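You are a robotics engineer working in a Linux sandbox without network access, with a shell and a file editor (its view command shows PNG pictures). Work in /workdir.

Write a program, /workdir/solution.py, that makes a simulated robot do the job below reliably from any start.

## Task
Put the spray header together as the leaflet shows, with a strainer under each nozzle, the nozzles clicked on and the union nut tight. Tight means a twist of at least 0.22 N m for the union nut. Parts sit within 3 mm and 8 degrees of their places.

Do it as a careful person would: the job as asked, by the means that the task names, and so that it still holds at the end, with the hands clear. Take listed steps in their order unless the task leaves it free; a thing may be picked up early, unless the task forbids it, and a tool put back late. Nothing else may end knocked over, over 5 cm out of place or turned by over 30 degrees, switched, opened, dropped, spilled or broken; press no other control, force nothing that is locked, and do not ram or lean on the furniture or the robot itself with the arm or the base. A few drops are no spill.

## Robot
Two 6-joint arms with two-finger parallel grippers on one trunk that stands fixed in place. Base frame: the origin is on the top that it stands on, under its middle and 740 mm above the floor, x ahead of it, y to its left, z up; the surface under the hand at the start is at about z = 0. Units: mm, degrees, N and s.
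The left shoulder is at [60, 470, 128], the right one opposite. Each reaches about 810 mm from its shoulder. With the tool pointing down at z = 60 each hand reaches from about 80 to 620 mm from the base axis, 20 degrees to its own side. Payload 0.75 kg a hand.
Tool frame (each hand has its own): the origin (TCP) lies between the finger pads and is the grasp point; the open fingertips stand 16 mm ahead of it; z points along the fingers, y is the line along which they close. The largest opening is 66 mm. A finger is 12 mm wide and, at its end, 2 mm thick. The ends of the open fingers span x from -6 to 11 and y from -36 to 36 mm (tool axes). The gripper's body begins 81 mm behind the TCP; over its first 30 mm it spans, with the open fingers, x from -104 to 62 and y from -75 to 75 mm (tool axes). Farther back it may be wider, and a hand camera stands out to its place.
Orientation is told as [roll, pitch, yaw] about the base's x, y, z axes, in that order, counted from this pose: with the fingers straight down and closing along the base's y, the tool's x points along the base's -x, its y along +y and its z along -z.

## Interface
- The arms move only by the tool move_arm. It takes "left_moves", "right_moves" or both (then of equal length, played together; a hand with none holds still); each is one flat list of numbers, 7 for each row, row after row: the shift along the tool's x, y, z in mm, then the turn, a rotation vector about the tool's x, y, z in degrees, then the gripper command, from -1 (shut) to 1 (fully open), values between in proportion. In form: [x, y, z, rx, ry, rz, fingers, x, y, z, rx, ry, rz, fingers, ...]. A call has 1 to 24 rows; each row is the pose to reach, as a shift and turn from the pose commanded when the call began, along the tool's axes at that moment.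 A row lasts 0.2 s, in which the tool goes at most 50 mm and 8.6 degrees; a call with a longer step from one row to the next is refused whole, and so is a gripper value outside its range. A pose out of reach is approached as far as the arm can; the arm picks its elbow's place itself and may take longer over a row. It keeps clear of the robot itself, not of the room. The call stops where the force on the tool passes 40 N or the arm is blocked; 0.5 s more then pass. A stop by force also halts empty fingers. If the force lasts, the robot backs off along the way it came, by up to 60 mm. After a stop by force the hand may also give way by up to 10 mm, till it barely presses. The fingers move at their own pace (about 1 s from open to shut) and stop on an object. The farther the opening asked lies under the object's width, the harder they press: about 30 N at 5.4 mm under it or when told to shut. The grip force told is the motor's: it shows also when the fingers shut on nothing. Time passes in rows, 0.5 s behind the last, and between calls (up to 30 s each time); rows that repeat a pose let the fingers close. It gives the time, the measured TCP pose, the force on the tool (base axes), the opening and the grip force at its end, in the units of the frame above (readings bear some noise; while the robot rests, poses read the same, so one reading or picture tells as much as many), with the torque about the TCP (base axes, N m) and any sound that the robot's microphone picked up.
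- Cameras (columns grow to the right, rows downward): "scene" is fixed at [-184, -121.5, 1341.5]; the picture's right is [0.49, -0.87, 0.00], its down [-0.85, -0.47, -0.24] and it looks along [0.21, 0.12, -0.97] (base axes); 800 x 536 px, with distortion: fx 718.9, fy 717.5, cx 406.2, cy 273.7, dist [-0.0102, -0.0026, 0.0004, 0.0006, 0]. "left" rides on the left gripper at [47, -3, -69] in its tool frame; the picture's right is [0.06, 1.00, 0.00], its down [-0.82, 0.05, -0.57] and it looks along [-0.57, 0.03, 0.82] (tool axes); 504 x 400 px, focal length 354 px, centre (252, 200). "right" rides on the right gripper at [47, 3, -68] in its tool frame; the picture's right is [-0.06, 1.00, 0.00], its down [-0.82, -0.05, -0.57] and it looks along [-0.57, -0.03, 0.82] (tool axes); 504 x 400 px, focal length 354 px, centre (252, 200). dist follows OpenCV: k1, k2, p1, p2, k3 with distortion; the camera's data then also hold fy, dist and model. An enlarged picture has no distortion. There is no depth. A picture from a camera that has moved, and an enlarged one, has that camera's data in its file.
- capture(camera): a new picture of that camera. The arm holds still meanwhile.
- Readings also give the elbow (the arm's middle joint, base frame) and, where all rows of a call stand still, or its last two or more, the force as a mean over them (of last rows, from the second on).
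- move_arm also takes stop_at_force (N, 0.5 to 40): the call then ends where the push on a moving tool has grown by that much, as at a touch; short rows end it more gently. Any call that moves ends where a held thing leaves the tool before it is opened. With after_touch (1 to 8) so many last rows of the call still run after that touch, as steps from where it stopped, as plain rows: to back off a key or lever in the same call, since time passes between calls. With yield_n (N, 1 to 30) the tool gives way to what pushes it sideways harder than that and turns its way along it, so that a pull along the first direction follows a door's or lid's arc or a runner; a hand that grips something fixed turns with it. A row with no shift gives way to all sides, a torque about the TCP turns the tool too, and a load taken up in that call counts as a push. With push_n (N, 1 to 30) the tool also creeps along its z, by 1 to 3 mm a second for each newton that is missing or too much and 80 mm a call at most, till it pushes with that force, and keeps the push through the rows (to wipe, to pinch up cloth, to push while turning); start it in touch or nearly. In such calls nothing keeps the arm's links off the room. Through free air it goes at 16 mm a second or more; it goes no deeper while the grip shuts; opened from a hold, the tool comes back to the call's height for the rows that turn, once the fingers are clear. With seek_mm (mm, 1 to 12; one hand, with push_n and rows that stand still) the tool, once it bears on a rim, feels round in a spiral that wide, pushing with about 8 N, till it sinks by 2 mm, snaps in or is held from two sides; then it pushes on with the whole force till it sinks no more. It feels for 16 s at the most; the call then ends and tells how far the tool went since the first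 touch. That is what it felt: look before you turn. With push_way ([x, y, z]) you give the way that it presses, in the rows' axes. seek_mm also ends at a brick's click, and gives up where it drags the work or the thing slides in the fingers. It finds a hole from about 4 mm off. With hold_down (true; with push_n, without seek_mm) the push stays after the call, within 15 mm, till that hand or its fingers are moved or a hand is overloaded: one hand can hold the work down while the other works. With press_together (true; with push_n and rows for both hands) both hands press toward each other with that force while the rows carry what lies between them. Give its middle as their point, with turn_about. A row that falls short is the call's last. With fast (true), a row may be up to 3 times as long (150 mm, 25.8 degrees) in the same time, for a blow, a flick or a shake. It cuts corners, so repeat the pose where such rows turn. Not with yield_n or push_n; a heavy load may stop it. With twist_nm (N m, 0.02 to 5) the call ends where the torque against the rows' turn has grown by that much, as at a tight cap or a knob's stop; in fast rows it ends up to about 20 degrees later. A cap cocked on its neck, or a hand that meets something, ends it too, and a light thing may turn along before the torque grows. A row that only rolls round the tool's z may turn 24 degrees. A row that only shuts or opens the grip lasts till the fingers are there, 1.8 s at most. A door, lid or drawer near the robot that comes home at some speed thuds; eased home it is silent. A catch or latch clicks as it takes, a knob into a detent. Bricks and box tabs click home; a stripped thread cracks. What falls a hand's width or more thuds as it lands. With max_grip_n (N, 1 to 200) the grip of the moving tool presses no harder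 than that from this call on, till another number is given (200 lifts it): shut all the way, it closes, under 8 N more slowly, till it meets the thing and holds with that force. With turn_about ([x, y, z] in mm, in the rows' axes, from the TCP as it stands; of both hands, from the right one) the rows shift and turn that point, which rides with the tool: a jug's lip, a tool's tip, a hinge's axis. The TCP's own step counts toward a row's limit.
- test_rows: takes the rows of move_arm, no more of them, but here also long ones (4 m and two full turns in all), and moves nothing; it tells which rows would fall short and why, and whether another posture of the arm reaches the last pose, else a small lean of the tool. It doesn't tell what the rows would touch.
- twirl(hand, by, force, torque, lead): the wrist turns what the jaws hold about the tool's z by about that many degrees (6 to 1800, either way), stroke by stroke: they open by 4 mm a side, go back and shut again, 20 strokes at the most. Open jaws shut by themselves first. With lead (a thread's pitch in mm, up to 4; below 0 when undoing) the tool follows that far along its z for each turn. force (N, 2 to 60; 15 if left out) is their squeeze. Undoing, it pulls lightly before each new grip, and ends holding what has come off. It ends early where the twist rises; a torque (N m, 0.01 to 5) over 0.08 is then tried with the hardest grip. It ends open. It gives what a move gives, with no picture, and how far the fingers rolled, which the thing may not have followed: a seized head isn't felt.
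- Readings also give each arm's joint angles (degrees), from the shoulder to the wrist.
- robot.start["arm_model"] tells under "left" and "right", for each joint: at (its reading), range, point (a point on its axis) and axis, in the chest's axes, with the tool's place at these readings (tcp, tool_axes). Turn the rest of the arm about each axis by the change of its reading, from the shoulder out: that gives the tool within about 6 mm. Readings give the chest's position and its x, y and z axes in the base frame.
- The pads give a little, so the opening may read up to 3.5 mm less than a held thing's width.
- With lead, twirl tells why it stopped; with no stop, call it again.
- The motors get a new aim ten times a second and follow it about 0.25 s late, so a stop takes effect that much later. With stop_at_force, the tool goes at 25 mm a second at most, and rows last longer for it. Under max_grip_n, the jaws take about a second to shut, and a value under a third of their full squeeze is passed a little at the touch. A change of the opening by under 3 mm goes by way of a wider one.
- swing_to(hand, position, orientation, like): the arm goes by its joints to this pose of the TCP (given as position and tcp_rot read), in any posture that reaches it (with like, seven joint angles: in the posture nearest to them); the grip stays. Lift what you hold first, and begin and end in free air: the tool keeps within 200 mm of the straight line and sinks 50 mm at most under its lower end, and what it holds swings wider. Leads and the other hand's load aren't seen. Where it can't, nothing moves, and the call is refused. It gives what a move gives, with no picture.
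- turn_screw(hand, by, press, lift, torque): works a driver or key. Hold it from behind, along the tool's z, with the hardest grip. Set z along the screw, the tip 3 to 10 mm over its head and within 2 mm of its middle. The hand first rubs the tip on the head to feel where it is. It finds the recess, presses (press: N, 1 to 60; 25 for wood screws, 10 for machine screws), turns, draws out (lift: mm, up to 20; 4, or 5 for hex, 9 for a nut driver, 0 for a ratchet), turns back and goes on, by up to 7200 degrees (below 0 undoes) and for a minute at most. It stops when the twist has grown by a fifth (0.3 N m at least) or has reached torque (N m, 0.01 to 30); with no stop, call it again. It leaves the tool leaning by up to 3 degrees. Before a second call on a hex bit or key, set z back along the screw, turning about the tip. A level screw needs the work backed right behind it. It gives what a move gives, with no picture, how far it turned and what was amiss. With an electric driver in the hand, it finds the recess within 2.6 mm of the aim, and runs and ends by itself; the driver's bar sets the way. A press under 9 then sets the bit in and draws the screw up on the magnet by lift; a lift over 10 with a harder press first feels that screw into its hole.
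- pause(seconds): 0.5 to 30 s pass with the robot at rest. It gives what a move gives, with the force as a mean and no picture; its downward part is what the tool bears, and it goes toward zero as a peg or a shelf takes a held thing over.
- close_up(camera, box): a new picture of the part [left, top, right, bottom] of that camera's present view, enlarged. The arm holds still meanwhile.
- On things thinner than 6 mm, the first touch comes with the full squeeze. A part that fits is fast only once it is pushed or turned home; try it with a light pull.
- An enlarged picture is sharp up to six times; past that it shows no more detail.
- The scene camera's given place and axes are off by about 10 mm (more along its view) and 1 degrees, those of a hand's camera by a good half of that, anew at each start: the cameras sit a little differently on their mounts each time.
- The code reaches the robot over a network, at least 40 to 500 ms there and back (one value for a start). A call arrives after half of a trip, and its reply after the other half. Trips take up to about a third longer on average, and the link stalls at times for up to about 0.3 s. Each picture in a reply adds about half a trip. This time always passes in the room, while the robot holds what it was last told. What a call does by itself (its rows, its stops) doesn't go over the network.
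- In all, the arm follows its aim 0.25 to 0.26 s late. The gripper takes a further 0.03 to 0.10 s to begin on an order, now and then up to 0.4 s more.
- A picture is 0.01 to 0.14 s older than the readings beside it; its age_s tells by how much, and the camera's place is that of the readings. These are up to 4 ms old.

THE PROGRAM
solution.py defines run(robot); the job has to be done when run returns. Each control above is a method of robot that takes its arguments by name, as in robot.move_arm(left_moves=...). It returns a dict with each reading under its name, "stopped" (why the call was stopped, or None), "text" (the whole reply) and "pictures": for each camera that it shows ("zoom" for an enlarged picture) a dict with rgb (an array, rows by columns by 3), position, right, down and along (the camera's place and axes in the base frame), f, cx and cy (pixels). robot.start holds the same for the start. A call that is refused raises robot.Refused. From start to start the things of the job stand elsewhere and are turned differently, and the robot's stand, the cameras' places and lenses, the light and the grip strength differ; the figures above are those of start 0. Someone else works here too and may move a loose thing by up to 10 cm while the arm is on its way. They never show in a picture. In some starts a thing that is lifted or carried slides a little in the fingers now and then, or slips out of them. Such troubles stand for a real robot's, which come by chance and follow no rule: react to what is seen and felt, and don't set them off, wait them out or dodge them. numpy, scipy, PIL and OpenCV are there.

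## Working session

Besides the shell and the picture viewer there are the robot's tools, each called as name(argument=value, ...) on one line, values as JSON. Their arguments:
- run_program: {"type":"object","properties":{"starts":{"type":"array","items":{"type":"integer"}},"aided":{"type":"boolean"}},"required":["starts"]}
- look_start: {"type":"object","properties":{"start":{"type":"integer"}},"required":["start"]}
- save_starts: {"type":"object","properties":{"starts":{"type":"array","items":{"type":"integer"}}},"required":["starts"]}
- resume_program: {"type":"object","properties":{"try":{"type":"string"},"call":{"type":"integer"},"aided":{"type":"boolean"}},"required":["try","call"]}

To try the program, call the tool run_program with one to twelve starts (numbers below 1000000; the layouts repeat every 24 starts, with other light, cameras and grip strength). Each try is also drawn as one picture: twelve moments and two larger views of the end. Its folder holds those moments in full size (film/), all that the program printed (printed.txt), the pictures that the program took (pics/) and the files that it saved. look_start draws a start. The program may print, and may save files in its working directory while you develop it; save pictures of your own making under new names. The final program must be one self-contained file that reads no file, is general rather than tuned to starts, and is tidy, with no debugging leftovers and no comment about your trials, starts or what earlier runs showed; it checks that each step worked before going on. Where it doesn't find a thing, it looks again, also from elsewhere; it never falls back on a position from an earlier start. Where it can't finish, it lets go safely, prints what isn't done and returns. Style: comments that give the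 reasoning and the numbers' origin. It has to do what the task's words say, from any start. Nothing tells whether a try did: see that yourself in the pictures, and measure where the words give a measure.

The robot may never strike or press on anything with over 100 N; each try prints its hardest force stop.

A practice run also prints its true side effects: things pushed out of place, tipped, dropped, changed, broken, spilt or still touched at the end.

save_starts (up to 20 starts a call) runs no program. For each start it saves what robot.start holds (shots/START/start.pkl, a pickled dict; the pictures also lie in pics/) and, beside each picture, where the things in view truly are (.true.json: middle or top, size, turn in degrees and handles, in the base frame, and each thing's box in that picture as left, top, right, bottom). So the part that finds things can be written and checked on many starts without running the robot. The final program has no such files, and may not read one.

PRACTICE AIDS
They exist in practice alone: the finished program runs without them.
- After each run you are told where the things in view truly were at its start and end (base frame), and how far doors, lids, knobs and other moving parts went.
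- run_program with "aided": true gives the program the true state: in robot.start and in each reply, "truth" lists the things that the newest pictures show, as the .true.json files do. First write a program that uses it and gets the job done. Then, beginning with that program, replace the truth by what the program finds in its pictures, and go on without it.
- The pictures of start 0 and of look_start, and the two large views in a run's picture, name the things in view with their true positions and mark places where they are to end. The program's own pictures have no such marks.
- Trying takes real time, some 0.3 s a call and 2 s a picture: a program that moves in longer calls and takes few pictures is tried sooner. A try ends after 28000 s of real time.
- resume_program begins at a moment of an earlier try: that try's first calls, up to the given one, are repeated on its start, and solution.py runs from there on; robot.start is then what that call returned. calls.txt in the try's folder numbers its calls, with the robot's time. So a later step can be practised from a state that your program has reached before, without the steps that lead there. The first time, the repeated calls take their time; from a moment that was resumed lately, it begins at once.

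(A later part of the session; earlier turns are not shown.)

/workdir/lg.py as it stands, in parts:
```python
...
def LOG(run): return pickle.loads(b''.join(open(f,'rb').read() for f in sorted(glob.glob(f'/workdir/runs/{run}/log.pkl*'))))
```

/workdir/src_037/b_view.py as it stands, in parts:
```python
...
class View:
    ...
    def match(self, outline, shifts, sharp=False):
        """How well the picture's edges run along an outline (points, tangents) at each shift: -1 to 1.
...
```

run_program(starts=[1226,7997,24486,1855,96035,21852,360013,6302,168039,2968,720017,13338], aided=true)

```text
start 1226: the program ran to its end; ended at 1413 s after 1081 calls; force stops 0; side effects: none; picture: runs/037_start1226/film.png
truly, at the start (base frame, mm): spray header middle [188.0, 78.0, 20.0], turned -91.0 degrees; jet strainer middle [24.0, 341.0, 16.0], turned 96.0 degrees; jet strainer middle [68.0, 346.0, 16.0], turned 96.0 degrees; jet strainer middle [111.0, 351.0, 16.0], turned 96.0 degrees; jet strainer middle [155.0, 356.0, 16.0], turned 96.0 degrees; jet strainer middle [29.0, 297.0, 16.0], turned 96.0 degrees; jet strainer middle [72.0, 302.0, 16.0], turned 96.0 degrees; jet strainer middle [116.0, 307.0, 16.0], turned 96.0 degrees; jet strainer middle [160.0, 312.0, 16.0], turned 96.0 degrees; flow restrictor middle [276.0, 286.0, 14.0], turned 111.0 degrees; sealing washer middle [285.0, 107.0, 4.0], turned 109.0 degrees; hose tail middle [341.0, 44.0, 22.0], turned 84.0 degrees; red nozzle middle [69.0, -85.0, 17.0], turned 95.0 degrees; blue nozzle middle [136.0, -117.0, 17.0], turned 112.0 degrees; red nozzle middle [90.0, 7.0, 17.0], turned 62.0 degrees; red nozzle middle [117.0, -197.0, 17.0], turned 95.0 degrees
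truly, at the end (base frame, mm): spray header middle [187.0, 77.0, 20.0], turned -91.0 degrees; jet strainer middle [147.0, 196.0, 36.0], turned 107.0 degrees; hose tail middle [187.0, 77.0, 69.0], turned -172.0 degrees; red nozzle middle [232.0, 194.0, 41.0], turned 36.0 degrees; blue nozzle middle [146.0, 140.0, 41.0], turned 121.0 degrees; blue nozzle middle [230.0, 138.0, 41.0], turned -157.0 degrees; red nozzle middle [147.0, 196.0, 41.0], turned 0.0 degrees; red nozzle middle [227.0, -41.0, 42.0], turned 89.0 degrees; blue nozzle middle [228.0, 15.0, 42.0], turned 142.0 degrees; blue nozzle middle [144.0, 16.0, 41.0], turned 55.0 degrees; red nozzle middle [143.0, -40.0, 41.0], turned 144.0 degrees; union nut middle [187.0, 77.0, 47.0], turned 79.0 degrees; plunger knob middle [290.0, 515.0, 12.0], turned 90.0 degrees; portion collar middle [220.0, 515.0, 5.0], turned 90.0 degrees; strainer block middle [90.0, 327.0, 7.0], turned -83.0 degrees; spray header leaflet middle [493.0, 45.0, 133.0], turned -85.0 degrees
Trouble: the blue nozzle does not go into its place.
[1081 1413] UNDONE []

start 7997: the program ran to its end; ended at 1478 s after 1062 calls; force stops 0; side effects: none; picture: runs/037_start7997/film.png
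truly, at the start (base frame, mm): spray header middle [237.0, 103.0, 20.0], turned -92.0 degrees; jet strainer middle [141.0, 382.0, 16.0], turned 82.0 degrees; jet strainer middle [185.0, 376.0, 16.0], turned 82.0 degrees; jet strainer middle [228.0, 370.0, 16.0], turned 82.0 degrees; jet strainer middle [272.0, 363.0, 16.0], turned 82.0 degrees; jet strainer middle [135.0, 339.0, 16.0], turned 82.0 degrees; jet strainer middle [178.0, 332.0, 16.0], turned 82.0 degrees; jet strainer middle [222.0, 326.0, 16.0], turned 82.0 degrees; jet strainer middle [266.0, 320.0, 16.0], turned 82.0 degrees; flow restrictor middle [357.0, 196.0, 14.0], turned 98.0 degrees; sealing washer middle [343.0, 145.0, 4.0], turned 63.0 degrees; hose tail middle [336.0, 30.0, 22.0], turned 95.0 degrees; red nozzle middle [82.0, -139.0, 17.0], turned 98.0 degrees; blue nozzle middle [140.0, -66.0, 17.0], turned 72.0 degrees; blue nozzle middle [156.0, -243.0, 17.0], turned 85.0 degrees; red nozzle middle [210.0, -147.0, 17.0], turned 121.0 degrees
truly, at the end (base frame, mm): spray header middle [237.0, 103.0, 20.0], turned -92.0 degrees; jet strainer middle [200.0, 222.0, 36.0], turned 82.0 degrees; hose tail middle [237.0, 102.0, 69.0], turned 119.0 degrees; red nozzle middle [283.0, 219.0, 42.0], turned 91.0 degrees; blue nozzle middle [197.0, 167.0, 41.0], turned 99.0 degrees; blue nozzle middle [281.0, 163.0, 41.0], turned -64.0 degrees; red nozzle middle [190.0, -14.0, 41.0], turned 132.0 degrees; red nozzle middle [274.0, -17.0, 41.0], turned 89.0 degrees; blue nozzle middle [276.0, 40.0, 41.0], turned 165.0 degrees; blue nozzle middle [193.0, 42.0, 42.0], turned 62.0 degrees; red nozzle middle [199.0, 222.0, 41.0], turned 124.0 degrees; union nut middle [237.0, 103.0, 47.0], turned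 136.0 degrees; spout tube middle [310.0, 595.0, 68.0], turned 0.0 degrees; strainer block middle [194.0, 359.0, 7.0], turned -98.0 degrees; plunger knob middle [290.0, 515.0, 12.0], turned 90.0 degrees; portion collar middle [220.0, 515.0, 5.0], turned 90.0 degrees
Trouble: the left hand came too close to the robot.
Trouble: the left hand came too close to the robot.
Trouble: the left hand came too close to the robot.
Trouble: the red nozzle is not at [  81. -139.].
[1062 1478] UNDONE []

start 24486: the program ran to its end; ended at 1255 s after 838 calls; force stops 0; side effects: none; picture: runs/037_start24486/film.png
truly, at the start (base frame, mm): spray header middle [230.0, 111.0, 20.0], turned -94.0 degrees; jet strainer middle [246.0, 393.0, 16.0], turned 68.0 degrees; jet strainer middle [287.0, 377.0, 16.0], turned 68.0 degrees; jet strainer middle [327.0, 361.0, 16.0], turned 68.0 degrees; jet strainer middle [229.0, 352.0, 16.0], turned 68.0 degrees; jet strainer middle [270.0, 336.0, 16.0], turned 68.0 degrees; jet strainer middle [311.0, 320.0, 16.0], turned 68.0 degrees; flow restrictor middle [349.0, 179.0, 14.0], turned 65.0 degrees; sealing washer middle [346.0, 123.0, 4.0], turned 78.0 degrees; hose tail middle [345.0, 55.0, 22.0], turned 102.0 degrees; red nozzle middle [139.0, -83.0, 17.0], turned 97.0 degrees; blue nozzle middle [208.0, -190.0, 17.0], turned 64.0 degrees; blue nozzle middle [213.0, -292.0, 17.0], turned 122.0 degrees; red nozzle middle [324.0, -114.0, 17.0], turned 64.0 degrees; red nozzle middle [114.0, -211.0, 17.0], turned 71.0 degrees; blue nozzle middle [310.0, -230.0, 17.0], turned 103.0 degrees
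truly, at the end (base frame, mm): spray header middle [229.0, 112.0, 20.0], turned -94.0 degrees; jet strainer middle [196.0, 232.0, 36.0], turned 30.0 degrees; hose tail middle [229.0, 112.0, 69.0], turned 93.0 degrees; red nozzle middle [196.0, 232.0, 41.0], turned 118.0 degrees; blue nozzle middle [192.0, 177.0, 41.0], turned 46.0 degrees; blue nozzle middle [267.0, 47.0, 41.0], turned 136.0 degrees; red nozzle middle [280.0, 227.0, 41.0], turned 78.0 degrees; red nozzle middle [263.0, -8.0, 42.0], turned 47.0 degrees; blue nozzle middle [183.0, 53.0, 41.0], turned 130.0 degrees; blue nozzle middle [276.0, 170.0, 41.0], turned -166.0 degrees; red nozzle middle [179.0, -2.0, 41.0], turned 82.0 degrees; union nut middle [229.0, 112.0, 47.0], turned 85.0 degrees; strainer block middle [246.0, 372.0, 7.0], turned -112.0 degrees; spout tube middle [310.0, 595.0, 68.0], turned 0.0 degrees; plunger knob middle [290.0, 515.0, 12.0], turned 90.0 degrees; portion collar middle [220.0, 515.0, 5.0], turned 90.0 degrees
[838 1255] UNDONE []

start 1855: the program ran to its end; ended at 1392 s after 800 calls; force stops 0; side effects: none; picture: runs/037_start1855/film.png
truly, at the start (base frame, mm): spray header middle [170.0, 80.0, 20.0], turned -91.0 degrees; jet strainer middle [247.0, 416.0, 16.0], turned 50.0 degrees; jet strainer middle [281.0, 387.0, 16.0], turned 50.0 degrees; jet strainer middle [315.0, 359.0, 16.0], turned 50.0 degrees; jet strainer middle [348.0, 331.0, 16.0], turned 50.0 degrees; jet strainer middle [219.0, 382.0, 16.0], turned 50.0 degrees; jet strainer middle [253.0, 354.0, 16.0], turned 50.0 degrees; jet strainer middle [286.0, 325.0, 16.0], turned 50.0 degrees; jet strainer middle [320.0, 297.0, 16.0], turned 50.0 degrees; flow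 restrictor middle [367.0, 190.0, 14.0], turned 120.0 degrees; sealing washer middle [286.0, 103.0, 4.0], turned 67.0 degrees; hose tail middle [361.0, 53.0, 22.0], turned 67.0 degrees; red nozzle middle [118.0, -96.0, 17.0], turned 107.0 degrees; blue nozzle middle [301.0, -52.0, 17.0], turned 95.0 degrees; blue nozzle middle [157.0, -271.0, 17.0], turned 119.0 degrees; red nozzle middle [182.0, -97.0, 17.0], turned 64.0 degrees
truly, at the end (base frame, mm): spray header middle [170.0, 82.0, 20.0], turned -91.0 degrees; hose tail middle [171.0, 82.0, 69.0], turned 167.0 degrees; red nozzle middle [132.0, 201.0, 41.0], turned 118.0 degrees; blue nozzle middle [130.0, 145.0, 41.0], turned 78.0 degrees; blue nozzle middle [211.0, 20.0, 41.0], turned 131.0 degrees; red nozzle middle [215.0, 199.0, 42.0], turned 95.0 degrees; red nozzle middle [126.0, -35.0, 41.0], turned 59.0 degrees; blue nozzle middle [127.0, 22.0, 41.0], turned 72.0 degrees; blue nozzle middle [214.0, 143.0, 41.0], turned -79.0 degrees; red nozzle middle [210.0, -37.0, 41.0], turned 26.0 degrees; union nut middle [170.0, 82.0, 47.0], turned 21.0 degrees; strainer block middle [271.0, 364.0, 7.0], turned -130.0 degrees; spout tube middle [310.0, 595.0, 68.0], turned 0.0 degrees; plunger knob middle [290.0, 515.0, 12.0], turned 90.0 degrees; portion collar middle [220.0, 515.0, 5.0], turned 90.0 degrees; portion collar middle [160.0, 515.0, 5.0], turned 90.0 degrees
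[800 1392] UNDONE []

start 96035: the program ran to its end; ended at 1168 s after 765 calls; force stops 0; side effects: none; picture: runs/037_start96035/film.png
truly, at the start (base frame, mm): spray header middle [200.0, 60.0, 20.0], turned -88.0 degrees; jet strainer middle [191.0, 349.0, 16.0], turned 99.0 degrees; jet strainer middle [234.0, 356.0, 16.0], turned 99.0 degrees; jet strainer middle [278.0, 363.0, 16.0], turned 99.0 degrees; jet strainer middle [321.0, 370.0, 16.0], turned 99.0 degrees; jet strainer middle [198.0, 305.0, 16.0], turned 99.0 degrees; jet strainer middle [241.0, 313.0, 16.0], turned 99.0 degrees; jet strainer middle [285.0, 320.0, 16.0], turned 99.0 degrees; jet strainer middle [328.0, 327.0, 16.0], turned 99.0 degrees; flow restrictor middle [287.0, 248.0, 14.0], turned 87.0 degrees; sealing washer middle [315.0, 188.0, 4.0], turned 80.0 degrees; hose tail middle [314.0, 68.0, 22.0], turned 78.0 degrees; red nozzle middle [84.0, -58.0, 17.0], turned 71.0 degrees; blue nozzle middle [227.0, -194.0, 17.0], turned 90.0 degrees; blue nozzle middle [142.0, -124.0, 17.0], turned 104.0 degrees; red nozzle middle [322.0, -116.0, 17.0], turned 68.0 degrees
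truly, at the end (base frame, mm): spray header middle [198.0, 64.0, 20.0], turned -88.0 degrees; jet strainer middle [152.0, 180.0, 36.0], turned 59.0 degrees; hose tail middle [198.0, 64.0, 69.0], turned 63.0 degrees; red nozzle middle [236.0, 184.0, 41.0], turned 56.0 degrees; blue nozzle middle [154.0, 124.0, 41.0], turned 59.0 degrees; blue nozzle middle [238.0, 127.0, 41.0], turned 138.0 degrees; red nozzle middle [245.0, -51.0, 42.0], turned 66.0 degrees; red nozzle middle [160.0, -55.0, 41.0], turned 99.0 degrees; blue nozzle middle [159.0, 2.0, 41.0], turned 98.0 degrees; blue nozzle middle [243.0, 4.0, 42.0], turned 32.0 degrees; red nozzle middle [153.0, 180.0, 41.0], turned 108.0 degrees; union nut middle [198.0, 64.0, 47.0], turned 79.0 degrees; strainer block middle [247.0, 348.0, 7.0], turned -81.0 degrees; spout tube middle [310.0, 595.0, 68.0], turned 0.0 degrees; plunger knob middle [290.0, 515.0, 12.0], turned 90.0 degrees; portion collar middle [220.0, 515.0, 5.0], turned 90.0 degrees
[765 1168] UNDONE []

start 21852: the program ran to its end; ended at 1242 s after 903 calls; force stops 0; side effects: none; picture: runs/037_start21852/film.png
truly, at the start (base frame, mm): spray header middle [180.0, 75.0, 20.0], turned -94.0 degrees; jet strainer middle [178.0, 406.0, 16.0], turned 75.0 degrees; jet strainer middle [263.0, 383.0, 16.0], turned 75.0 degrees; jet strainer middle [305.0, 372.0, 16.0], turned 75.0 degrees; jet strainer middle [251.0, 340.0, 16.0], turned 75.0 degrees; jet strainer middle [294.0, 329.0, 16.0], turned 75.0 degrees; flow restrictor middle [294.0, 79.0, 14.0], turned 85.0 degrees; sealing washer middle [325.0, 169.0, 4.0], turned 106.0 degrees; hose tail middle [364.0, 61.0, 22.0], turned 115.0 degrees; red nozzle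 middle [68.0, -88.0, 17.0], turned 85.0 degrees; blue nozzle middle [208.0, -189.0, 17.0], turned 108.0 degrees; blue nozzle middle [144.0, -288.0, 17.0], turned 105.0 degrees; red nozzle middle [215.0, -119.0, 17.0], turned 87.0 degrees; red nozzle middle [58.0, -181.0, 17.0], turned 95.0 degrees; blue nozzle middle [342.0, -226.0, 17.0], turned 108.0 degrees; blue nozzle middle [385.0, -119.0, 17.0], turned 100.0 degrees
truly, at the end (base frame, mm): spray header middle [180.0, 75.0, 20.0], turned -94.0 degrees; hose tail middle [180.0, 75.0, 69.0], turned 141.0 degrees; red nozzle middle [147.0, 195.0, 41.0], turned 11.0 degrees; blue nozzle middle [226.0, 133.0, 41.0], turned 136.0 degrees; blue nozzle middle [217.0, 10.0, 41.0], turned 111.0 degrees; red nozzle middle [230.0, 189.0, 41.0], turned 98.0 degrees; red nozzle middle [129.0, -40.0, 41.0], turned 86.0 degrees; blue nozzle middle [133.0, 16.0, 41.0], turned 104.0 degrees; blue nozzle middle [142.0, 139.0, 41.0], turned -177.0 degrees; red nozzle middle [213.0, -46.0, 41.0], turned 100.0 degrees; union nut middle [180.0, 75.0, 47.0], turned 90.0 degrees; strainer block middle [220.0, 379.0, 7.0], turned -105.0 degrees; spout tube middle [310.0, 595.0, 68.0], turned 0.0 degrees; plunger knob middle [290.0, 515.0, 12.0], turned 90.0 degrees; portion collar middle [220.0, 515.0, 5.0], turned 90.0 degrees; portion collar middle [160.0, 515.0, 5.0], turned 90.0 degrees
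Trouble: the left hand came too close to the robot.
[903 1242] UNDONE []

start 360013: the program ran to its end; ended at 1108 s after 826 calls; force stops 0; side effects: none; picture: runs/037_start360013/film.png
truly, at the start (base frame, mm): spray header middle [171.0, 89.0, 20.0], turned -73.0 degrees; jet strainer middle [111.0, 339.0, 16.0], turned 97.0 degrees; jet strainer middle [155.0, 344.0, 16.0], turned 97.0 degrees; jet strainer middle [198.0, 349.0, 16.0], turned 97.0 degrees; jet strainer middle [242.0, 355.0, 16.0], turned 97.0 degrees; jet strainer middle [116.0, 295.0, 16.0], turned 97.0 degrees; jet strainer middle [160.0, 301.0, 16.0], turned 97.0 degrees; jet strainer middle [203.0, 306.0, 16.0], turned 97.0 degrees; jet strainer middle [247.0, 311.0, 16.0], turned 97.0 degrees; flow restrictor middle [321.0, 216.0, 14.0], turned 80.0 degrees; sealing washer middle [303.0, 146.0, 4.0], turned 101.0 degrees; hose tail middle [341.0, 75.0, 22.0], turned 110.0 degrees; red nozzle middle [126.0, -113.0, 17.0], turned 72.0 degrees; blue nozzle middle [345.0, -119.0, 17.0], turned 84.0 degrees; blue nozzle middle [46.0, -194.0, 17.0], turned 106.0 degrees; red nozzle middle [179.0, -95.0, 17.0], turned 81.0 degrees
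truly, at the end (base frame, mm): spray header middle [172.0, 90.0, 20.0], turned -73.0 degrees; jet strainer middle [177.0, 215.0, 36.0], turned 100.0 degrees; hose tail middle [171.0, 89.0, 69.0], turned -145.0 degrees; red nozzle middle [97.0, 190.0, 42.0], turned 77.0 degrees; blue nozzle middle [193.0, 161.0, 41.0], turned -134.0 degrees; blue nozzle middle [113.0, 137.0, 41.0], turned -45.0 degrees; red nozzle middle [177.0, 215.0, 41.0], turned 137.0 degrees; red nozzle middle [166.0, -35.0, 41.0], turned 97.0 degrees; blue nozzle middle [230.0, 43.0, 41.0], turned 34.0 degrees; blue nozzle middle [150.0, 18.0, 41.0], turned 13.0 degrees; red nozzle middle [246.0, -11.0, 41.0], turned 136.0 degrees; union nut middle [172.0, 90.0, 47.0], turned 155.0 degrees; spout tube middle [310.0, 595.0, 68.0], turned 0.0 degrees; plunger knob middle [290.0, 515.0, 12.0], turned 90.0 degrees; strainer block middle [173.0, 335.0, 7.0], turned -83.0 degrees; portion collar middle [220.0, 515.0, 5.0], turned 90.0 degrees
Trouble: the hose tail is not at [344.  72.].
[826 1108] UNDONE []

start 6302: the program ran to its end; ended at 1318 s after 958 calls; force stops 0; side effects: none; picture: runs/037_start6302/film.png
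truly, at the start (base frame, mm): spray header middle [217.0, 68.0, 20.0], turned -82.0 degrees; jet strainer middle [151.0, 346.0, 16.0], turned 117.0 degrees; jet strainer middle [190.0, 366.0, 16.0], turned 117.0 degrees; jet strainer middle [230.0, 385.0, 16.0], turned 117.0 degrees; jet strainer middle [269.0, 405.0, 16.0], turned 117.0 degrees; jet strainer middle [171.0, 306.0, 16.0], turned 117.0 degrees; jet strainer middle [210.0, 326.0, 16.0], turned 117.0 degrees; jet strainer middle [249.0, 346.0, 16.0], turned 117.0 degrees; jet strainer middle [289.0, 366.0, 16.0], turned 117.0 degrees; flow restrictor middle [319.0, 201.0, 14.0], turned 109.0 degrees; sealing washer middle [347.0, 110.0, 4.0], turned 87.0 degrees; hose tail middle [352.0, 46.0, 22.0], turned 77.0 degrees; red nozzle middle [93.0, -80.0, 17.0], turned 75.0 degrees; blue nozzle middle [212.0, -172.0, 17.0], turned 81.0 degrees; blue nozzle middle [71.0, -218.0, 17.0], turned 98.0 degrees; red nozzle middle [150.0, -114.0, 17.0], turned 83.0 degrees
truly, at the end (base frame, mm): spray header middle [161.0, 130.0, 20.0], turned -82.0 degrees; jet strainer middle [185.0, 254.0, 36.0], turned 110.0 degrees; flow restrictor middle [161.0, 131.0, 38.0], turned 129.0 degrees; hose tail middle [161.0, 131.0, 69.0], turned 180.0 degrees; red nozzle middle [185.0, 253.0, 41.0], turned 89.0 degrees; blue nozzle middle [110.0, 185.0, 41.0], turned 86.0 degrees; blue nozzle middle [212.0, 75.0, 41.0], turned 111.0 degrees; red nozzle middle [102.0, 240.0, 41.0], turned 80.0 degrees; red nozzle middle [137.0, 8.0, 41.0], turned 60.0 degrees; blue nozzle middle [128.0, 63.0, 41.0], turned 59.0 degrees; blue nozzle middle [194.0, 198.0, 42.0], turned -89.0 degrees; red nozzle middle [220.0, 20.0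, 41.0], turned 107.0 degrees; union nut middle [161.0, 130.0, 47.0], turned -129.0 degrees; strainer block middle [208.0, 367.0, 7.0], turned -64.0 degrees; spout tube middle [310.0, 595.0, 68.0], turned 0.0 degrees; plunger knob middle [290.0, 515.0, 12.0], turned 90.0 degrees
Trouble: the flow restrictor does not go into its place.
[958 1318] UNDONE []

start 168039: the program ran to its end; ended at 1153 s after 774 calls; force stops 0; side effects: none; picture: runs/037_start168039/film.png
truly, at the start (base frame, mm): spray header middle [195.0, 66.0, 20.0], turned -67.0 degrees; jet strainer middle [184.0, 387.0, 16.0], turned 71.0 degrees; jet strainer middle [225.0, 372.0, 16.0], turned 71.0 degrees; jet strainer middle [267.0, 358.0, 16.0], turned 71.0 degrees; jet strainer middle [309.0, 344.0, 16.0], turned 71.0 degrees; jet strainer middle [169.0, 345.0, 16.0], turned 71.0 degrees; jet strainer middle [211.0, 331.0, 16.0], turned 71.0 degrees; jet strainer middle [253.0, 316.0, 16.0], turned 71.0 degrees; jet strainer middle [294.0, 302.0, 16.0], turned 71.0 degrees; flow restrictor middle [352.0, 241.0, 14.0], turned 84.0 degrees; sealing washer middle [336.0, 118.0, 4.0], turned 82.0 degrees; hose tail middle [340.0, 46.0, 22.0], turned 72.0 degrees; red nozzle middle [129.0, -131.0, 17.0], turned 98.0 degrees; blue nozzle middle [340.0, -123.0, 17.0], turned 90.0 degrees; blue nozzle middle [193.0, -289.0, 17.0], turned 80.0 degrees; red nozzle middle [213.0, -164.0, 17.0], turned 114.0 degrees
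truly, at the end (base frame, mm): spray header middle [195.0, 68.0, 20.0], turned -67.0 degrees; hose tail middle [195.0, 68.0, 69.0], turned 178.0 degrees; red nozzle middle [188.0, 192.0, 42.0], turned 116.0 degrees; blue nozzle middle [209.0, 141.0, 42.0], turned 130.0 degrees; blue nozzle middle [181.0, -6.0, 41.0], turned 100.0 degrees; red nozzle middle [280.0, -25.0, 41.0], turned 130.0 degrees; red nozzle middle [203.0, -57.0, 41.0], turned 66.0 degrees; blue nozzle middle [132.0, 108.0, 41.0], turned 112.0 degrees; blue nozzle middle [258.0, 27.0, 41.0], turned -26.0 degrees; red nozzle middle [110.0, 160.0, 41.0], turned 80.0 degrees; union nut middle [195.0, 68.0, 47.0], turned 8.0 degrees; strainer block middle [224.0, 356.0, 7.0], turned -109.0 degrees; spout tube middle [310.0, 595.0, 68.0], turned 0.0 degrees; plunger knob middle [290.0, 515.0, 12.0], turned 90.0 degrees; portion collar middle [220.0, 515.0, 5.0], turned 90.0 degrees; portion collar middle [160.0, 515.0, 5.0], turned 90.0 degrees
[774 1153] UNDONE []

start 2968: the program ran to its end; ended at 1166 s after 885 calls; force stops 0; side effects: none; picture: runs/037_start2968/film.png
truly, at the start (base frame, mm): spray header middle [217.0, 54.0, 20.0], turned -93.0 degrees; jet strainer middle [93.0, 342.0, 16.0], turned 83.0 degrees; jet strainer middle [137.0, 336.0, 16.0], turned 83.0 degrees; jet strainer middle [180.0, 331.0, 16.0], turned 83.0 degrees; jet strainer middle [224.0, 325.0, 16.0], turned 83.0 degrees; jet strainer middle [87.0, 298.0, 16.0], turned 83.0 degrees; jet strainer middle [131.0, 293.0, 16.0], turned 83.0 degrees; jet strainer middle [175.0, 287.0, 16.0], turned 83.0 degrees; jet strainer middle [218.0, 281.0, 16.0], turned 83.0 degrees; flow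 restrictor middle [355.0, 208.0, 14.0], turned 103.0 degrees; sealing washer middle [321.0, 155.0, 4.0], turned 87.0 degrees; hose tail middle [343.0, 65.0, 22.0], turned 111.0 degrees; red nozzle middle [115.0, -21.0, 17.0], turned 87.0 degrees; blue nozzle middle [332.0, -160.0, 17.0], turned 109.0 degrees; blue nozzle middle [91.0, -254.0, 17.0], turned 125.0 degrees; red nozzle middle [97.0, -78.0, 17.0], turned 64.0 degrees
truly, at the end (base frame, mm): spray header middle [216.0, 56.0, 20.0], turned -93.0 degrees; jet strainer middle [265.0, 172.0, 36.0], turned 85.0 degrees; hose tail middle [217.0, 57.0, 69.0], turned -144.0 degrees; red nozzle middle [181.0, 176.0, 41.0], turned 44.0 degrees; blue nozzle middle [179.0, 121.0, 41.0], turned 105.0 degrees; blue nozzle middle [171.0, -3.0, 41.0], turned 120.0 degrees; red nozzle middle [265.0, 172.0, 41.0], turned 96.0 degrees; red nozzle middle [252.0, -64.0, 41.0], turned 69.0 degrees; blue nozzle middle [255.0, -8.0, 41.0], turned 102.0 degrees; blue nozzle middle [262.0, 116.0, 41.0], turned 105.0 degrees; red nozzle middle [168.0, -58.0, 42.0], turned 96.0 degrees; union nut middle [216.0, 56.0, 47.0], turned -8.0 degrees; spout tube middle [310.0, 595.0, 68.0], turned 0.0 degrees; plunger knob middle [290.0, 515.0, 12.0], turned 90.0 degrees; portion collar middle [220.0, 515.0, 5.0], turned 90.0 degrees; strainer block middle [147.0, 324.0, 7.0], turned -97.0 degrees
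[885 1166] UNDONE []

start 720017: the program ran to its end; ended at 1118 s after 774 calls; force stops 0; side effects: none; picture: runs/037_start720017/film.png
truly, at the start (base frame, mm): spray header middle [173.0, 28.0, 20.0], turned -87.0 degrees; jet strainer middle [154.0, 289.0, 16.0], turned 82.0 degrees; jet strainer middle [198.0, 283.0, 16.0], turned 82.0 degrees; jet strainer middle [241.0, 277.0, 16.0], turned 82.0 degrees; jet strainer middle [285.0, 270.0, 16.0], turned 82.0 degrees; jet strainer middle [148.0, 245.0, 16.0], turned 82.0 degrees; jet strainer middle [191.0, 239.0, 16.0], turned 82.0 degrees; jet strainer middle [235.0, 233.0, 16.0], turned 82.0 degrees; jet strainer middle [279.0, 227.0, 16.0], turned 82.0 degrees; flow restrictor middle [373.0, 174.0, 14.0], turned 121.0 degrees; sealing washer middle [361.0, 17.0, 4.0], turned 106.0 degrees; hose tail middle [283.0, 66.0, 22.0], turned 95.0 degrees; red nozzle middle [21.0, -119.0, 17.0], turned 70.0 degrees; blue nozzle middle [342.0, -234.0, 17.0], turned 125.0 degrees; blue nozzle middle [63.0, -203.0, 17.0], turned 86.0 degrees; red nozzle middle [156.0, -161.0, 17.0], turned 81.0 degrees
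truly, at the end (base frame, mm): spray header middle [172.0, 30.0, 20.0], turned -87.0 degrees; flow restrictor middle [171.0, 30.0, 38.0], turned -154.0 degrees; hose tail middle [172.0, 29.0, 69.0], turned 112.0 degrees; red nozzle middle [208.0, 150.0, 41.0], turned 52.0 degrees; blue nozzle middle [216.0, -30.0, 41.0], turned 108.0 degrees; blue nozzle middle [127.0, 91.0, 42.0], turned 81.0 degrees; red nozzle middle [124.0, 145.0, 41.0], turned 94.0 degrees; red nozzle middle [135.0, -90.0, 41.0], turned 99.0 degrees; blue nozzle middle [133.0, -34.0, 41.0], turned 139.0 degrees; blue nozzle middle [211.0, 94.0, 41.0], turned 175.0 degrees; red nozzle middle [219.0, -86.0, 41.0], turned 89.0 degrees; union nut middle [172.0, 30.0, 47.0], turned 82.0 degrees; spout tube middle [310.0, 545.0, 68.0], turned 0.0 degrees; plunger knob middle [290.0, 465.0, 12.0], turned 90.0 degrees; portion collar middle [220.0, 465.0, 5.0], turned 90.0 degrees; portion collar middle [160.0, 465.0, 5.0], turned 90.0 degrees
Trouble: the hose tail was not gripped.
[774 1118] UNDONE []

start 13338: the program ran to its end; ended at 1484 s after 900 calls; force stops 0; side effects: none; picture: runs/037_start13338/film.png
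truly, at the start (base frame, mm): spray header middle [231.0, 115.0, 20.0], turned -85.0 degrees; jet strainer middle [155.0, 375.0, 16.0], turned 82.0 degrees; jet strainer middle [198.0, 369.0, 16.0], turned 82.0 degrees; jet strainer middle [242.0, 363.0, 16.0], turned 82.0 degrees; jet strainer middle [285.0, 357.0, 16.0], turned 82.0 degrees; jet strainer middle [149.0, 332.0, 16.0], turned 82.0 degrees; jet strainer middle [192.0, 326.0, 16.0], turned 82.0 degrees; jet strainer middle [236.0, 320.0, 16.0], turned 82.0 degrees; jet strainer middle [279.0, 314.0, 16.0], turned 82.0 degrees; flow restrictor middle [358.0, 242.0, 14.0], turned 82.0 degrees; sealing washer middle [337.0, 161.0, 4.0], turned 79.0 degrees; hose tail middle [360.0, 66.0, 22.0], turned 84.0 degrees; red nozzle middle [88.0, -76.0, 17.0], turned 94.0 degrees; blue nozzle middle [157.0, -104.0, 17.0], turned 114.0 degrees; blue nozzle middle [156.0, -229.0, 17.0], turned 74.0 degrees; red nozzle middle [94.0, -13.0, 17.0], turned 105.0 degrees
truly, at the end (base frame, mm): spray header middle [230.0, 118.0, 20.0], turned -85.0 degrees; jet strainer middle [177.0, 232.0, 36.0], turned 66.0 degrees; hose tail middle [230.0, 117.0, 69.0], turned 177.0 degrees; red nozzle middle [178.0, 230.0, 42.0], turned 97.0 degrees; blue nozzle middle [266.0, 183.0, 41.0], turned 137.0 degrees; blue nozzle middle [194.0, 52.0, 41.0], turned -158.0 degrees; red nozzle middle [261.0, 239.0, 41.0], turned 82.0 degrees; red nozzle middle [199.0, -4.0, 41.0], turned 87.0 degrees; blue nozzle middle [278.0, 61.0, 42.0], turned 58.0 degrees; blue nozzle middle [183.0, 175.0, 42.0], turned 28.0 degrees; red nozzle middle [283.0, 4.0, 42.0], turned 132.0 degrees; union nut middle [230.0, 118.0, 47.0], turned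 27.0 degrees; spout tube middle [310.0, 595.0, 68.0], turned 0.0 degrees; strainer block middle [201.0, 361.0, 7.0], turned -99.0 degrees; plunger knob middle [290.0, 515.0, 12.0], turned 90.0 degrees; portion collar middle [220.0, 515.0, 5.0], turned 90.0 degrees
Trouble: the left hand came too close to the robot.
Trouble: the left hand came too close to the robot.
[900 1484] UNDONE []
```

```bash
cd /workdir; cat dev/st.py; ls runs/037_start1226; for r in runs/037_*; do echo $r; grep -h TROUBLE $r/notes.txt | cut -c1-250; done
```

```text
# per-fit summary of runs
import re,sys
for run in sys.argv[1:]:
    print('==',run); cur=None
    for l in open(f'/workdir/runs/{run}/notes.txt'):
        m=re.match(r'\[(\d+) \d+\] pick (.*?) (left|right) (\S+) \[(.*?)\] (\S+)',l)
        if m:
            if cur: print(cur)
            p=m[5].split(); cur=f"{m[1]:>4} {m[2][:8]:8} {m[3][0]} {m[4]:>4} ({float(p[0]):.0f},{float(p[1]):.0f}) {m[6]}"
        m=re.match(r'\[(\d+) \d+\] fit (\d) (\d) \[.*?\] (\S+) \[(.*?)\]',l)
        if m: cur+=f" | k{m[2]} {m[4]}"
        m=re.match(r'\[(\d+) \d+\]   held \[.*?\] \S+ (\S+) \[.*?\] \[(.*?)\]',l)
        if m: x=[float(v) for v in m[3].split()]; cur+=f" h{m[2]}[{x[0]:.0f},{x[2]:.0f},{x[3]:.0f}]"
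        m=re.match(r'\[(\d+) \d+\]   seat (\S+) (\S+)',l)
        if m: cur+=f" s{float(m[2]):.1f}{'*' if m[3]=='True' else ''}"
        m=re.match(r'\[(\d+) \d+\]   (fitted|stands) (\S+)',l)
        if m: cur+=f" {m[2]} {m[3]}"
        m=re.match(r'\[(\d+) \d+\] (TROUBLE|UNDONE|click|  tight) (.{0,90})',l)
        if m:
            if cur: print(cur)
            cur=" "; print(f'{m[1]:>4}',m[2],m[3])
    if cur: print(cur)
calls.txt
film
film.png
log.pkl.00
log.pkl.01
notes.txt
pics
printed.txt
solution.py
states.pkl
runs/037_start1226
[777 989] TROUBLE the blue nozzle does not go into its place []
runs/037_start13338
[295 565] TROUBLE the left hand came too close to the robot []
[353 652] TROUBLE the left hand came too close to the robot []
runs/037_start168039
runs/037_start1855
runs/037_start21852
[285 469] TROUBLE the left hand came too close to the robot []
runs/037_start24486
runs/037_start2968
runs/037_start360013
[130 219] TROUBLE the hose tail is not at [344.  72.] []
runs/037_start6302
[146 289] TROUBLE the flow restrictor does not go into its place []
runs/037_start720017
[143 257] TROUBLE the hose tail was not gripped []
runs/037_start7997
[276 476] TROUBLE the left hand came too close to the robot []
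[339 536] TROUBLE the left hand came too close to the robot []
[419 617] TROUBLE the left hand came too close to the robot []
[926 1272] TROUBLE the red nozzle is not at [  81. -139.] []
runs/037_start96035
```

View /workdir/runs/037_start1226/film.png

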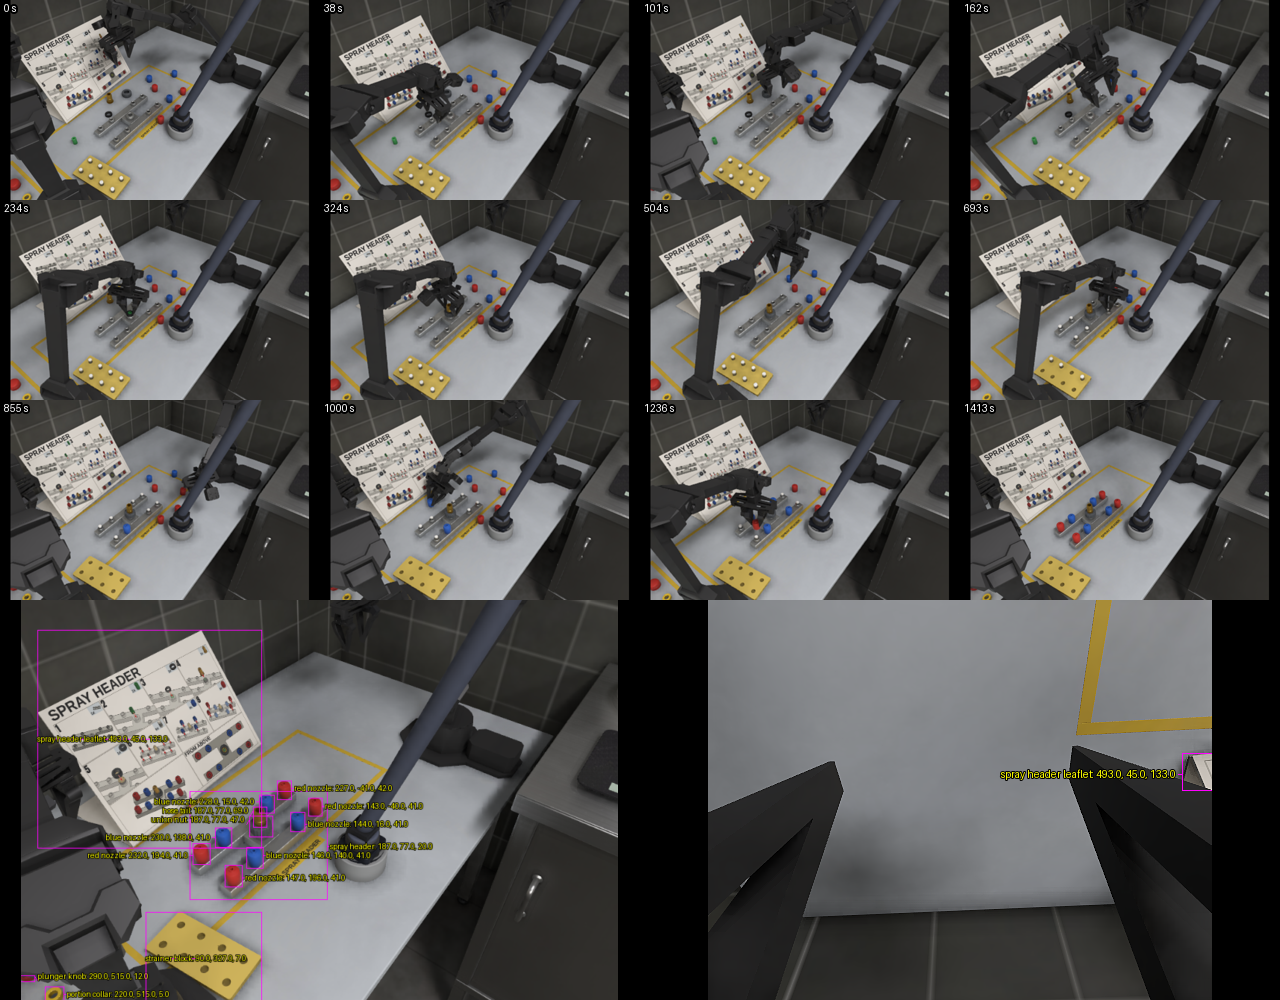

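```bash
cd /workdir; cat > dev/fin.py <<'E'
# last known truth of each run: tilts and heights of fitted things
import sys,re,ast
for run in sys.argv[1:]:
    out=[]
    for l in open(f'{run}/notes.txt'):
        m=re.match(r'\[(\d+) \d+\]   fitted (\S+) (\[.*\])',l)
        if m:
            t=ast.literal_eval(m[3])
            if t: out.append('%s%.0f/%.0f'%(t[0][0][0],t[0][2],t[0][3][0]))
    print(run[5:],' '.join(out))
E
python3 dev/fin.py runs/037_*; python3 dev/st.py 037_start1226 037_start6302
```

```text
037_start1226 f0/24 s0/40 h0/48 j0/24 j0/24 j0/24 j0/24 j0/24 j0/24 j0/24 j0/24 b1/25 b1/24 r0/0 b1/24 r1/24 r1/25 b1/25 b1/24
037_start13338 f0/24 s0/40 h0/48 j0/24 j0/24 j0/24 j0/24 j0/24 j0/24 j0/24 j0/24 b3/24 b2/24 b2/24 b2/24 r1/24 r4/24 b2/24 b2/24
037_start168039 f0/24 s0/40 h0/48 j0/24 j0/24 j0/24 j0/24 j0/24 j0/24 j0/24 j0/24 b1/25 b1/25 b1/25 b0/24 r8/24 r4/24 r4/24 b0/24
037_start1855 f0/24 s0/40 h0/48 j0/24 j0/24 j0/24 j0/24 j0/24 j0/24 j0/24 j0/24 b0/24 b0/24 r0/0 b4/24 r1/25 r0/25 b3/24 b3/24
037_start21852 f0/24 s0/40 h0/48 j0/24 j0/24 j0/24 j0/24 j0/24 j0/24 j0/24 j0/24 r0/0 b0/24 b0/24 b2/24 r0/24 r1/24 r1/24 b2/24
037_start24486 f0/24 s0/40 h0/48 j0/24 j0/24 j0/24 j0/24 j0/24 j0/24 j0/24 j0/24 b1/24 b3/24 b1/24 b0/24 r2/24 r1/24 b1/24 r3/24
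037_start2968 f0/24 s0/40 h0/48 j0/24 j0/24 j0/24 j0/24 j0/24 j0/24 j0/24 j0/24 b4/24 b4/24 b1/24 b1/24 r1/24 r2/24 b1/24 b1/24
037_start360013 f0/24 s0/40 h0/48 j0/24 j0/24 j0/24 j0/24 j0/24 j0/24 j0/24 j0/24 b1/24 b3/24 b1/24 r0/0 r1/24 r1/25 b1/24 b3/24
037_start6302 f0/24 s0/40 h0/48 j0/24 j0/24 j0/24 j0/24 j0/24 j0/24 j0/24 j0/24 r0/0 b0/25 b1/24 b1/24 r2/24 r3/24 b1/24 b1/24
037_start720017 f0/24 s0/40 h0/48 j0/24 j0/24 j0/24 j0/24 j0/24 j0/24 j0/24 j0/24 r0/0 b6/24 b0/24 b0/24 r2/24 r1/24 b0/24 b0/24
037_start7997 f0/24 s0/40 h0/48 j0/24 j0/24 j0/24 j0/24 j0/24 j0/24 j0/24 j0/24 b1/25 b1/24 b1/25 b1/24 b1/25 r1/25 r1/24 r1/24
037_start96035 f0/24 s0/40 h0/48 j0/24 j0/24 j0/24 j0/24 j0/24 j0/24 j0/24 j0/24 b2/24 b4/24 b2/24 r0/0 r0/24 b4/24 r5/24 r5/24
== 037_start1226
  89 flow res l    0 (286,284) 0.94 | k8 0.92 h0.87[-1,0,0] s-0.8 fitted 0.92
 115 washer   l    0 (292,104) 0.96 | k8 0.92 h0.66[-1,1,1] s0.6 fitted 0.85
 140 hose tai l    0 (347,40) 0.87 | k8 0.83 h0.78[0,-2,-0] s0.0 fitted 0.88
 164 union nu l  -12 (315,-36) 0.73 | k8 0.81 h0.74[1,-2,0] s1.4 fitted 0.69
 335 strainer l    0 (82,303) 0.86
 390 strainer l   12 (80,331) 0.88 | k7 0.87 h0.73[-0,-2,0] s1.4 fitted 0.85
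 435 strainer l   12 (36,327) 0.85 | k6 0.86 h0.64[-1,-2,-0] s0.9 fitted 0.9
 481 strainer l    0 (124,336) 0.85 | k5 0.91 h0.74[0,-3,0] s1.0 fitted 0.85
 521 strainer l    0 (168,340) 0.85 | k4 0.9 h0.78[0,-3,0] s0.5 fitted 0.87
 556 strainer l    0 (84,286) 0.88 | k3 0.9 h0.77[0,-3,-0] s0.6 fitted 0.85
 592 strainer l    0 (41,283) 0.83 | k2 0.9 h0.74[-0,-2,-0] s0.9 fitted 0.86
 627 strainer l    0 (129,293) 0.85 | k1 0.89 h0.77[0,-3,0] s12.4 fitted 0.86
 662 strainer l  -12 (172,297) 0.84 | k0 0.84 h0.79[1,-4,0] s11.7 fitted 0.86
 684 blue noz l  -12 (140,-122) 0.83 | k5 0.84 h0.85[1,-4,1] s7.5 s1.2* fitted 0.81
 712 blue noz r   22 (70,-207) 0.9 | k4 0.84 h0.85[-1,-1,1] s22.3 | k4 0.86 h0.91[-0,0,0] s12.4 | k4 0.77 h0.89[-0,0,5] s13.6 | k4 0.89 h0.92[-0,-0,1] s13.8 | k4 0.78 h0.89[-0,-0,4] s22.6
 777 TROUBLE the blue nozzle does not go into its place []
  h0.92[0,0,-0] stands 2.7
 831 blue noz l    0 (320,61) 0.91 | k4 0.86 h0.84[0,-2,1] s12.4 | k4 0.87 h0.85[0,-0,-1] s6.1 s-2.4* fitted 0.88
 875 blue noz r    0 (303,-185) 0.9 | k3 0.88 h0.85[-1,-2,1] s8.4 s0.4* fitted 0.85
 901 blue noz r    0 (226,-288) 0.89 | k2 0.88 h0.85[-0,-2,1] s13.2 | k2 0.84 h0.9[-0,0,-0] s8.8 s-2.1* fitted 0.86
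 944 red nozz l    0 (94,7) 0.89 | k7 0.85 h0.81[-0,-0,1] s7.1 s0.1* fitted 0.88
 972 red nozz l   12 (74,-88) 0.92 | k6 0.88 h0.88[1,-3,1] s6.8 s-0.5* fitted 0.93
1003 red nozz r    0 (238,-143) 0.89 | k1 0.88 h0.89[0,-2,1] s8.9 s-1.5* fitted 0.84
1033 red nozz r    0 (120,-202) 0.91 | k0 0.9 h0.84[-0,-1,1] s7.4 s-0.1* fitted 0.87
1081 UNDONE []
 
== 037_start6302
  85 flow res l    0 (321,201) 0.92 | k8 0.58 h0.81[-0,1,0] s11.1 | k8 0.56 h0.76[1,-1,-12] s11.1 | k8 0.53 h0.8[1,-1,-9] s11.9 | k8 0.49 | k8 0.52 h0.8[0,-0,-2] s12.0
 146 TROUBLE the flow restrictor does not go into its place []
  h0.81[-0,1,-1] stands 0.34
 222 flow res l    0 (320,180) 0.91 | k8 0.91 h0.82[-1,1,0] s-0.2 fitted 0.91
 248 washer   l   22 (348,111) 0.94 | k8 0.93 h0.68[-1,2,-0] s-1.2 fitted 0.94
 274 hose tai l    0 (355,46) 0.87 | k8 0.81 h0.77[-0,-0,-0] s0.1 fitted 0.84
 296 union nu l   22 (342,-54) 0.77 | k8 0.63 h0.82[0,-0,1] s-0.5 fitted 0.72
 412 strainer l    0 (152,347) 0.88 | k6 0.9 h0.75[-0,1,0] s1.2 fitted 0.88
 447 strainer l    0 (190,366) 0.9 | k7 0.92 h0.77[-1,0,0] s-0.4 fitted 0.86
 483 strainer l    0 (230,386) 0.88 | k4 0.89 h0.79[-0,0,1] s1.1 fitted 0.87
 513 strainer l    0 (171,307) 0.86 | k5 0.92 h0.8[-0,0,0] s-0.7 fitted 0.88
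 548 strainer l    0 (211,327) 0.87 | k2 0.89 h0.75[-0,-0,0] s0.5 fitted 0.88
 581 strainer l    0 (269,405) 0.88 | k3 0.91 h0.78[0,0,-1] s1.0 fitted 0.88
 613 strainer l    0 (250,347) 0.9 | k0 0.85 h0.74[-0,-0,0] s10.3 fitted 0.88
 637 strainer l    0 (290,367) 0.88 | k1 0.9 h0.8[-0,0,0] s-0.4 fitted 0.88
 660 blue noz l   22 (324,-121) 0.88 | k4 0.77 h0.91[0,-1,-0] s6.5 s1.6* fitted 0.91
 692 blue noz r    0 (215,-173) 0.89 h0.84[-0,-1,0] stands 0.56
 718 blue noz l    0 (200,-59) 0.9 | k5 0.9 h0.85[0,-0,1] s6.7 s1.2* fitted 0.87
 747 blue noz r  -12 (73,-218) 0.87 | k2 0.0 | k2 0.85 h0.87[-1,-1,1] s8.2 s-4.8* fitted 0.89
 783 blue noz r  -12 (338,-213) 0.9 | k3 0.62 h0.8[1,-1,1] s11.9 | k3 0.83 h0.8[0,0,2] s8.0 s-1.1* fitted 0.86
 828 red nozz l    0 (95,-81) 0.91 | k6 0.92 h0.87[-0,-0,1] s7.5 s1.1* fitted 0.86
 859 red nozz l  -12 (152,-115) 0.84 | k7 0.84 h0.82[0,-0,1] s7.6 s1.1* fitted 0.78
 886 red nozz r    0 (274,-117) 0.91 | k0 0.9 h0.85[0,-1,0] s7.2 s-0.7* fitted 0.83
 915 red nozz r    0 (135,-207) 0.88 | k1 0.88 h0.87[0,-1,-0] s6.6 s-1.9* fitted 0.89
 958 UNDONE []
 
```

```bash
cd /workdir; cat lg.py; cat > dev/fin.py <<'E'
# last known truth of each run: tilts and offsets of the nozzles
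import sys; sys.path.insert(0,'/workdir')
import numpy as np
from lg import LOG
M=np.array([[a,b] for a in (-118,-62,62,118) for b in(-42,42)])
for run in sys.argv[1:]:
    run=run.split('/')[-1]; L=LOG(run); last={}; h=None; oth={}
    for name,k,d in L:
        for t in d.get('truth',[]) or []:
            if t['name']=='spray header': h=t
        for t in d.get('truth',[]) or []:
            if h is None: continue
            a=np.radians(h['yaw']); R=np.array([[np.cos(a),-np.sin(a)],[np.sin(a),np.cos(a)]])
            p=(np.array(t['centre'][:2])-h['centre'][:2])@R
            if 'nozzle' in t['name'] and 38<t['centre'][2]<44:
                k=np.linalg.norm(M-p,axis=1).argmin(); last[k]=(t['name'][0],t['tilt'],np.linalg.norm(M[k]-p),t['centre'][2])
            if t['name'] in('hose tail','union nut','flow restrictor','sealing washer'): oth[t['name'][0]]=(t['tilt'],np.linalg.norm(p),t['centre'][2])
    print(run,' '.join('%s%.0f/%.0f'%last[k][:3] for k in sorted(last)),'|',' '.join('%s%.0f/%.0f/%.0f'%(k,*v) for k,v in oth.items()))
E
python3 dev/fin.py runs/037_*
```

```text
import pickle,glob
def LOG(run): return pickle.loads(b''.join(open(f,'rb').read() for f in sorted(glob.glob(f'/workdir/runs/{run}/log.pkl*'))))
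037_start1226 r0/0 r1/1 b1/0 b1/0 | f0/0/38 s0/1/44 h0/0/69
037_start13338 r4/2 r1/1 b2/1 b2/1 | f0/1/38 s0/1/44 h0/1/69
037_start168039 r3/1 b1/1 b0/1 r4/1 | f0/0/38 s0/1/44 h0/0/69
037_start1855 r1/2 r0/1 b0/1 b3/1 | f0/1/38 s0/0/44 h0/1/69
037_start21852 r0/1 r0/1 b3/1 b0/1 b0/1 b2/1 r1/1 | f0/0/38 s0/1/44 h0/0/69
037_start24486 r1/1 r1/1 b1/1 b3/1 b1/0 b0/0 r3/1 | f0/0/38 s0/1/44 h0/0/69
037_start2968 r1/1 r1/1 b3/2 b1/1 | f0/0/38 s0/1/44 h0/1/69
037_start360013 r1/1 r1/1 b3/1 b1/1 | f0/0/38 s0/0/44 h0/1/69
037_start6302 r3/1 r2/1 b0/1 b1/1 | f0/1/38 s0/1/44 h0/1/69
037_start720017 r1/1 r2/0 b5/1 b0/1 | f0/1/38 s0/1/44 h0/1/69
037_start7997 r1/0 b1/1 b1/1 r1/1 | f0/1/38 s0/1/44 h0/1/69
037_start96035 r0/1 b3/1 b2/0 r5/2 | f0/1/38 s0/0/44 h0/0/69
```

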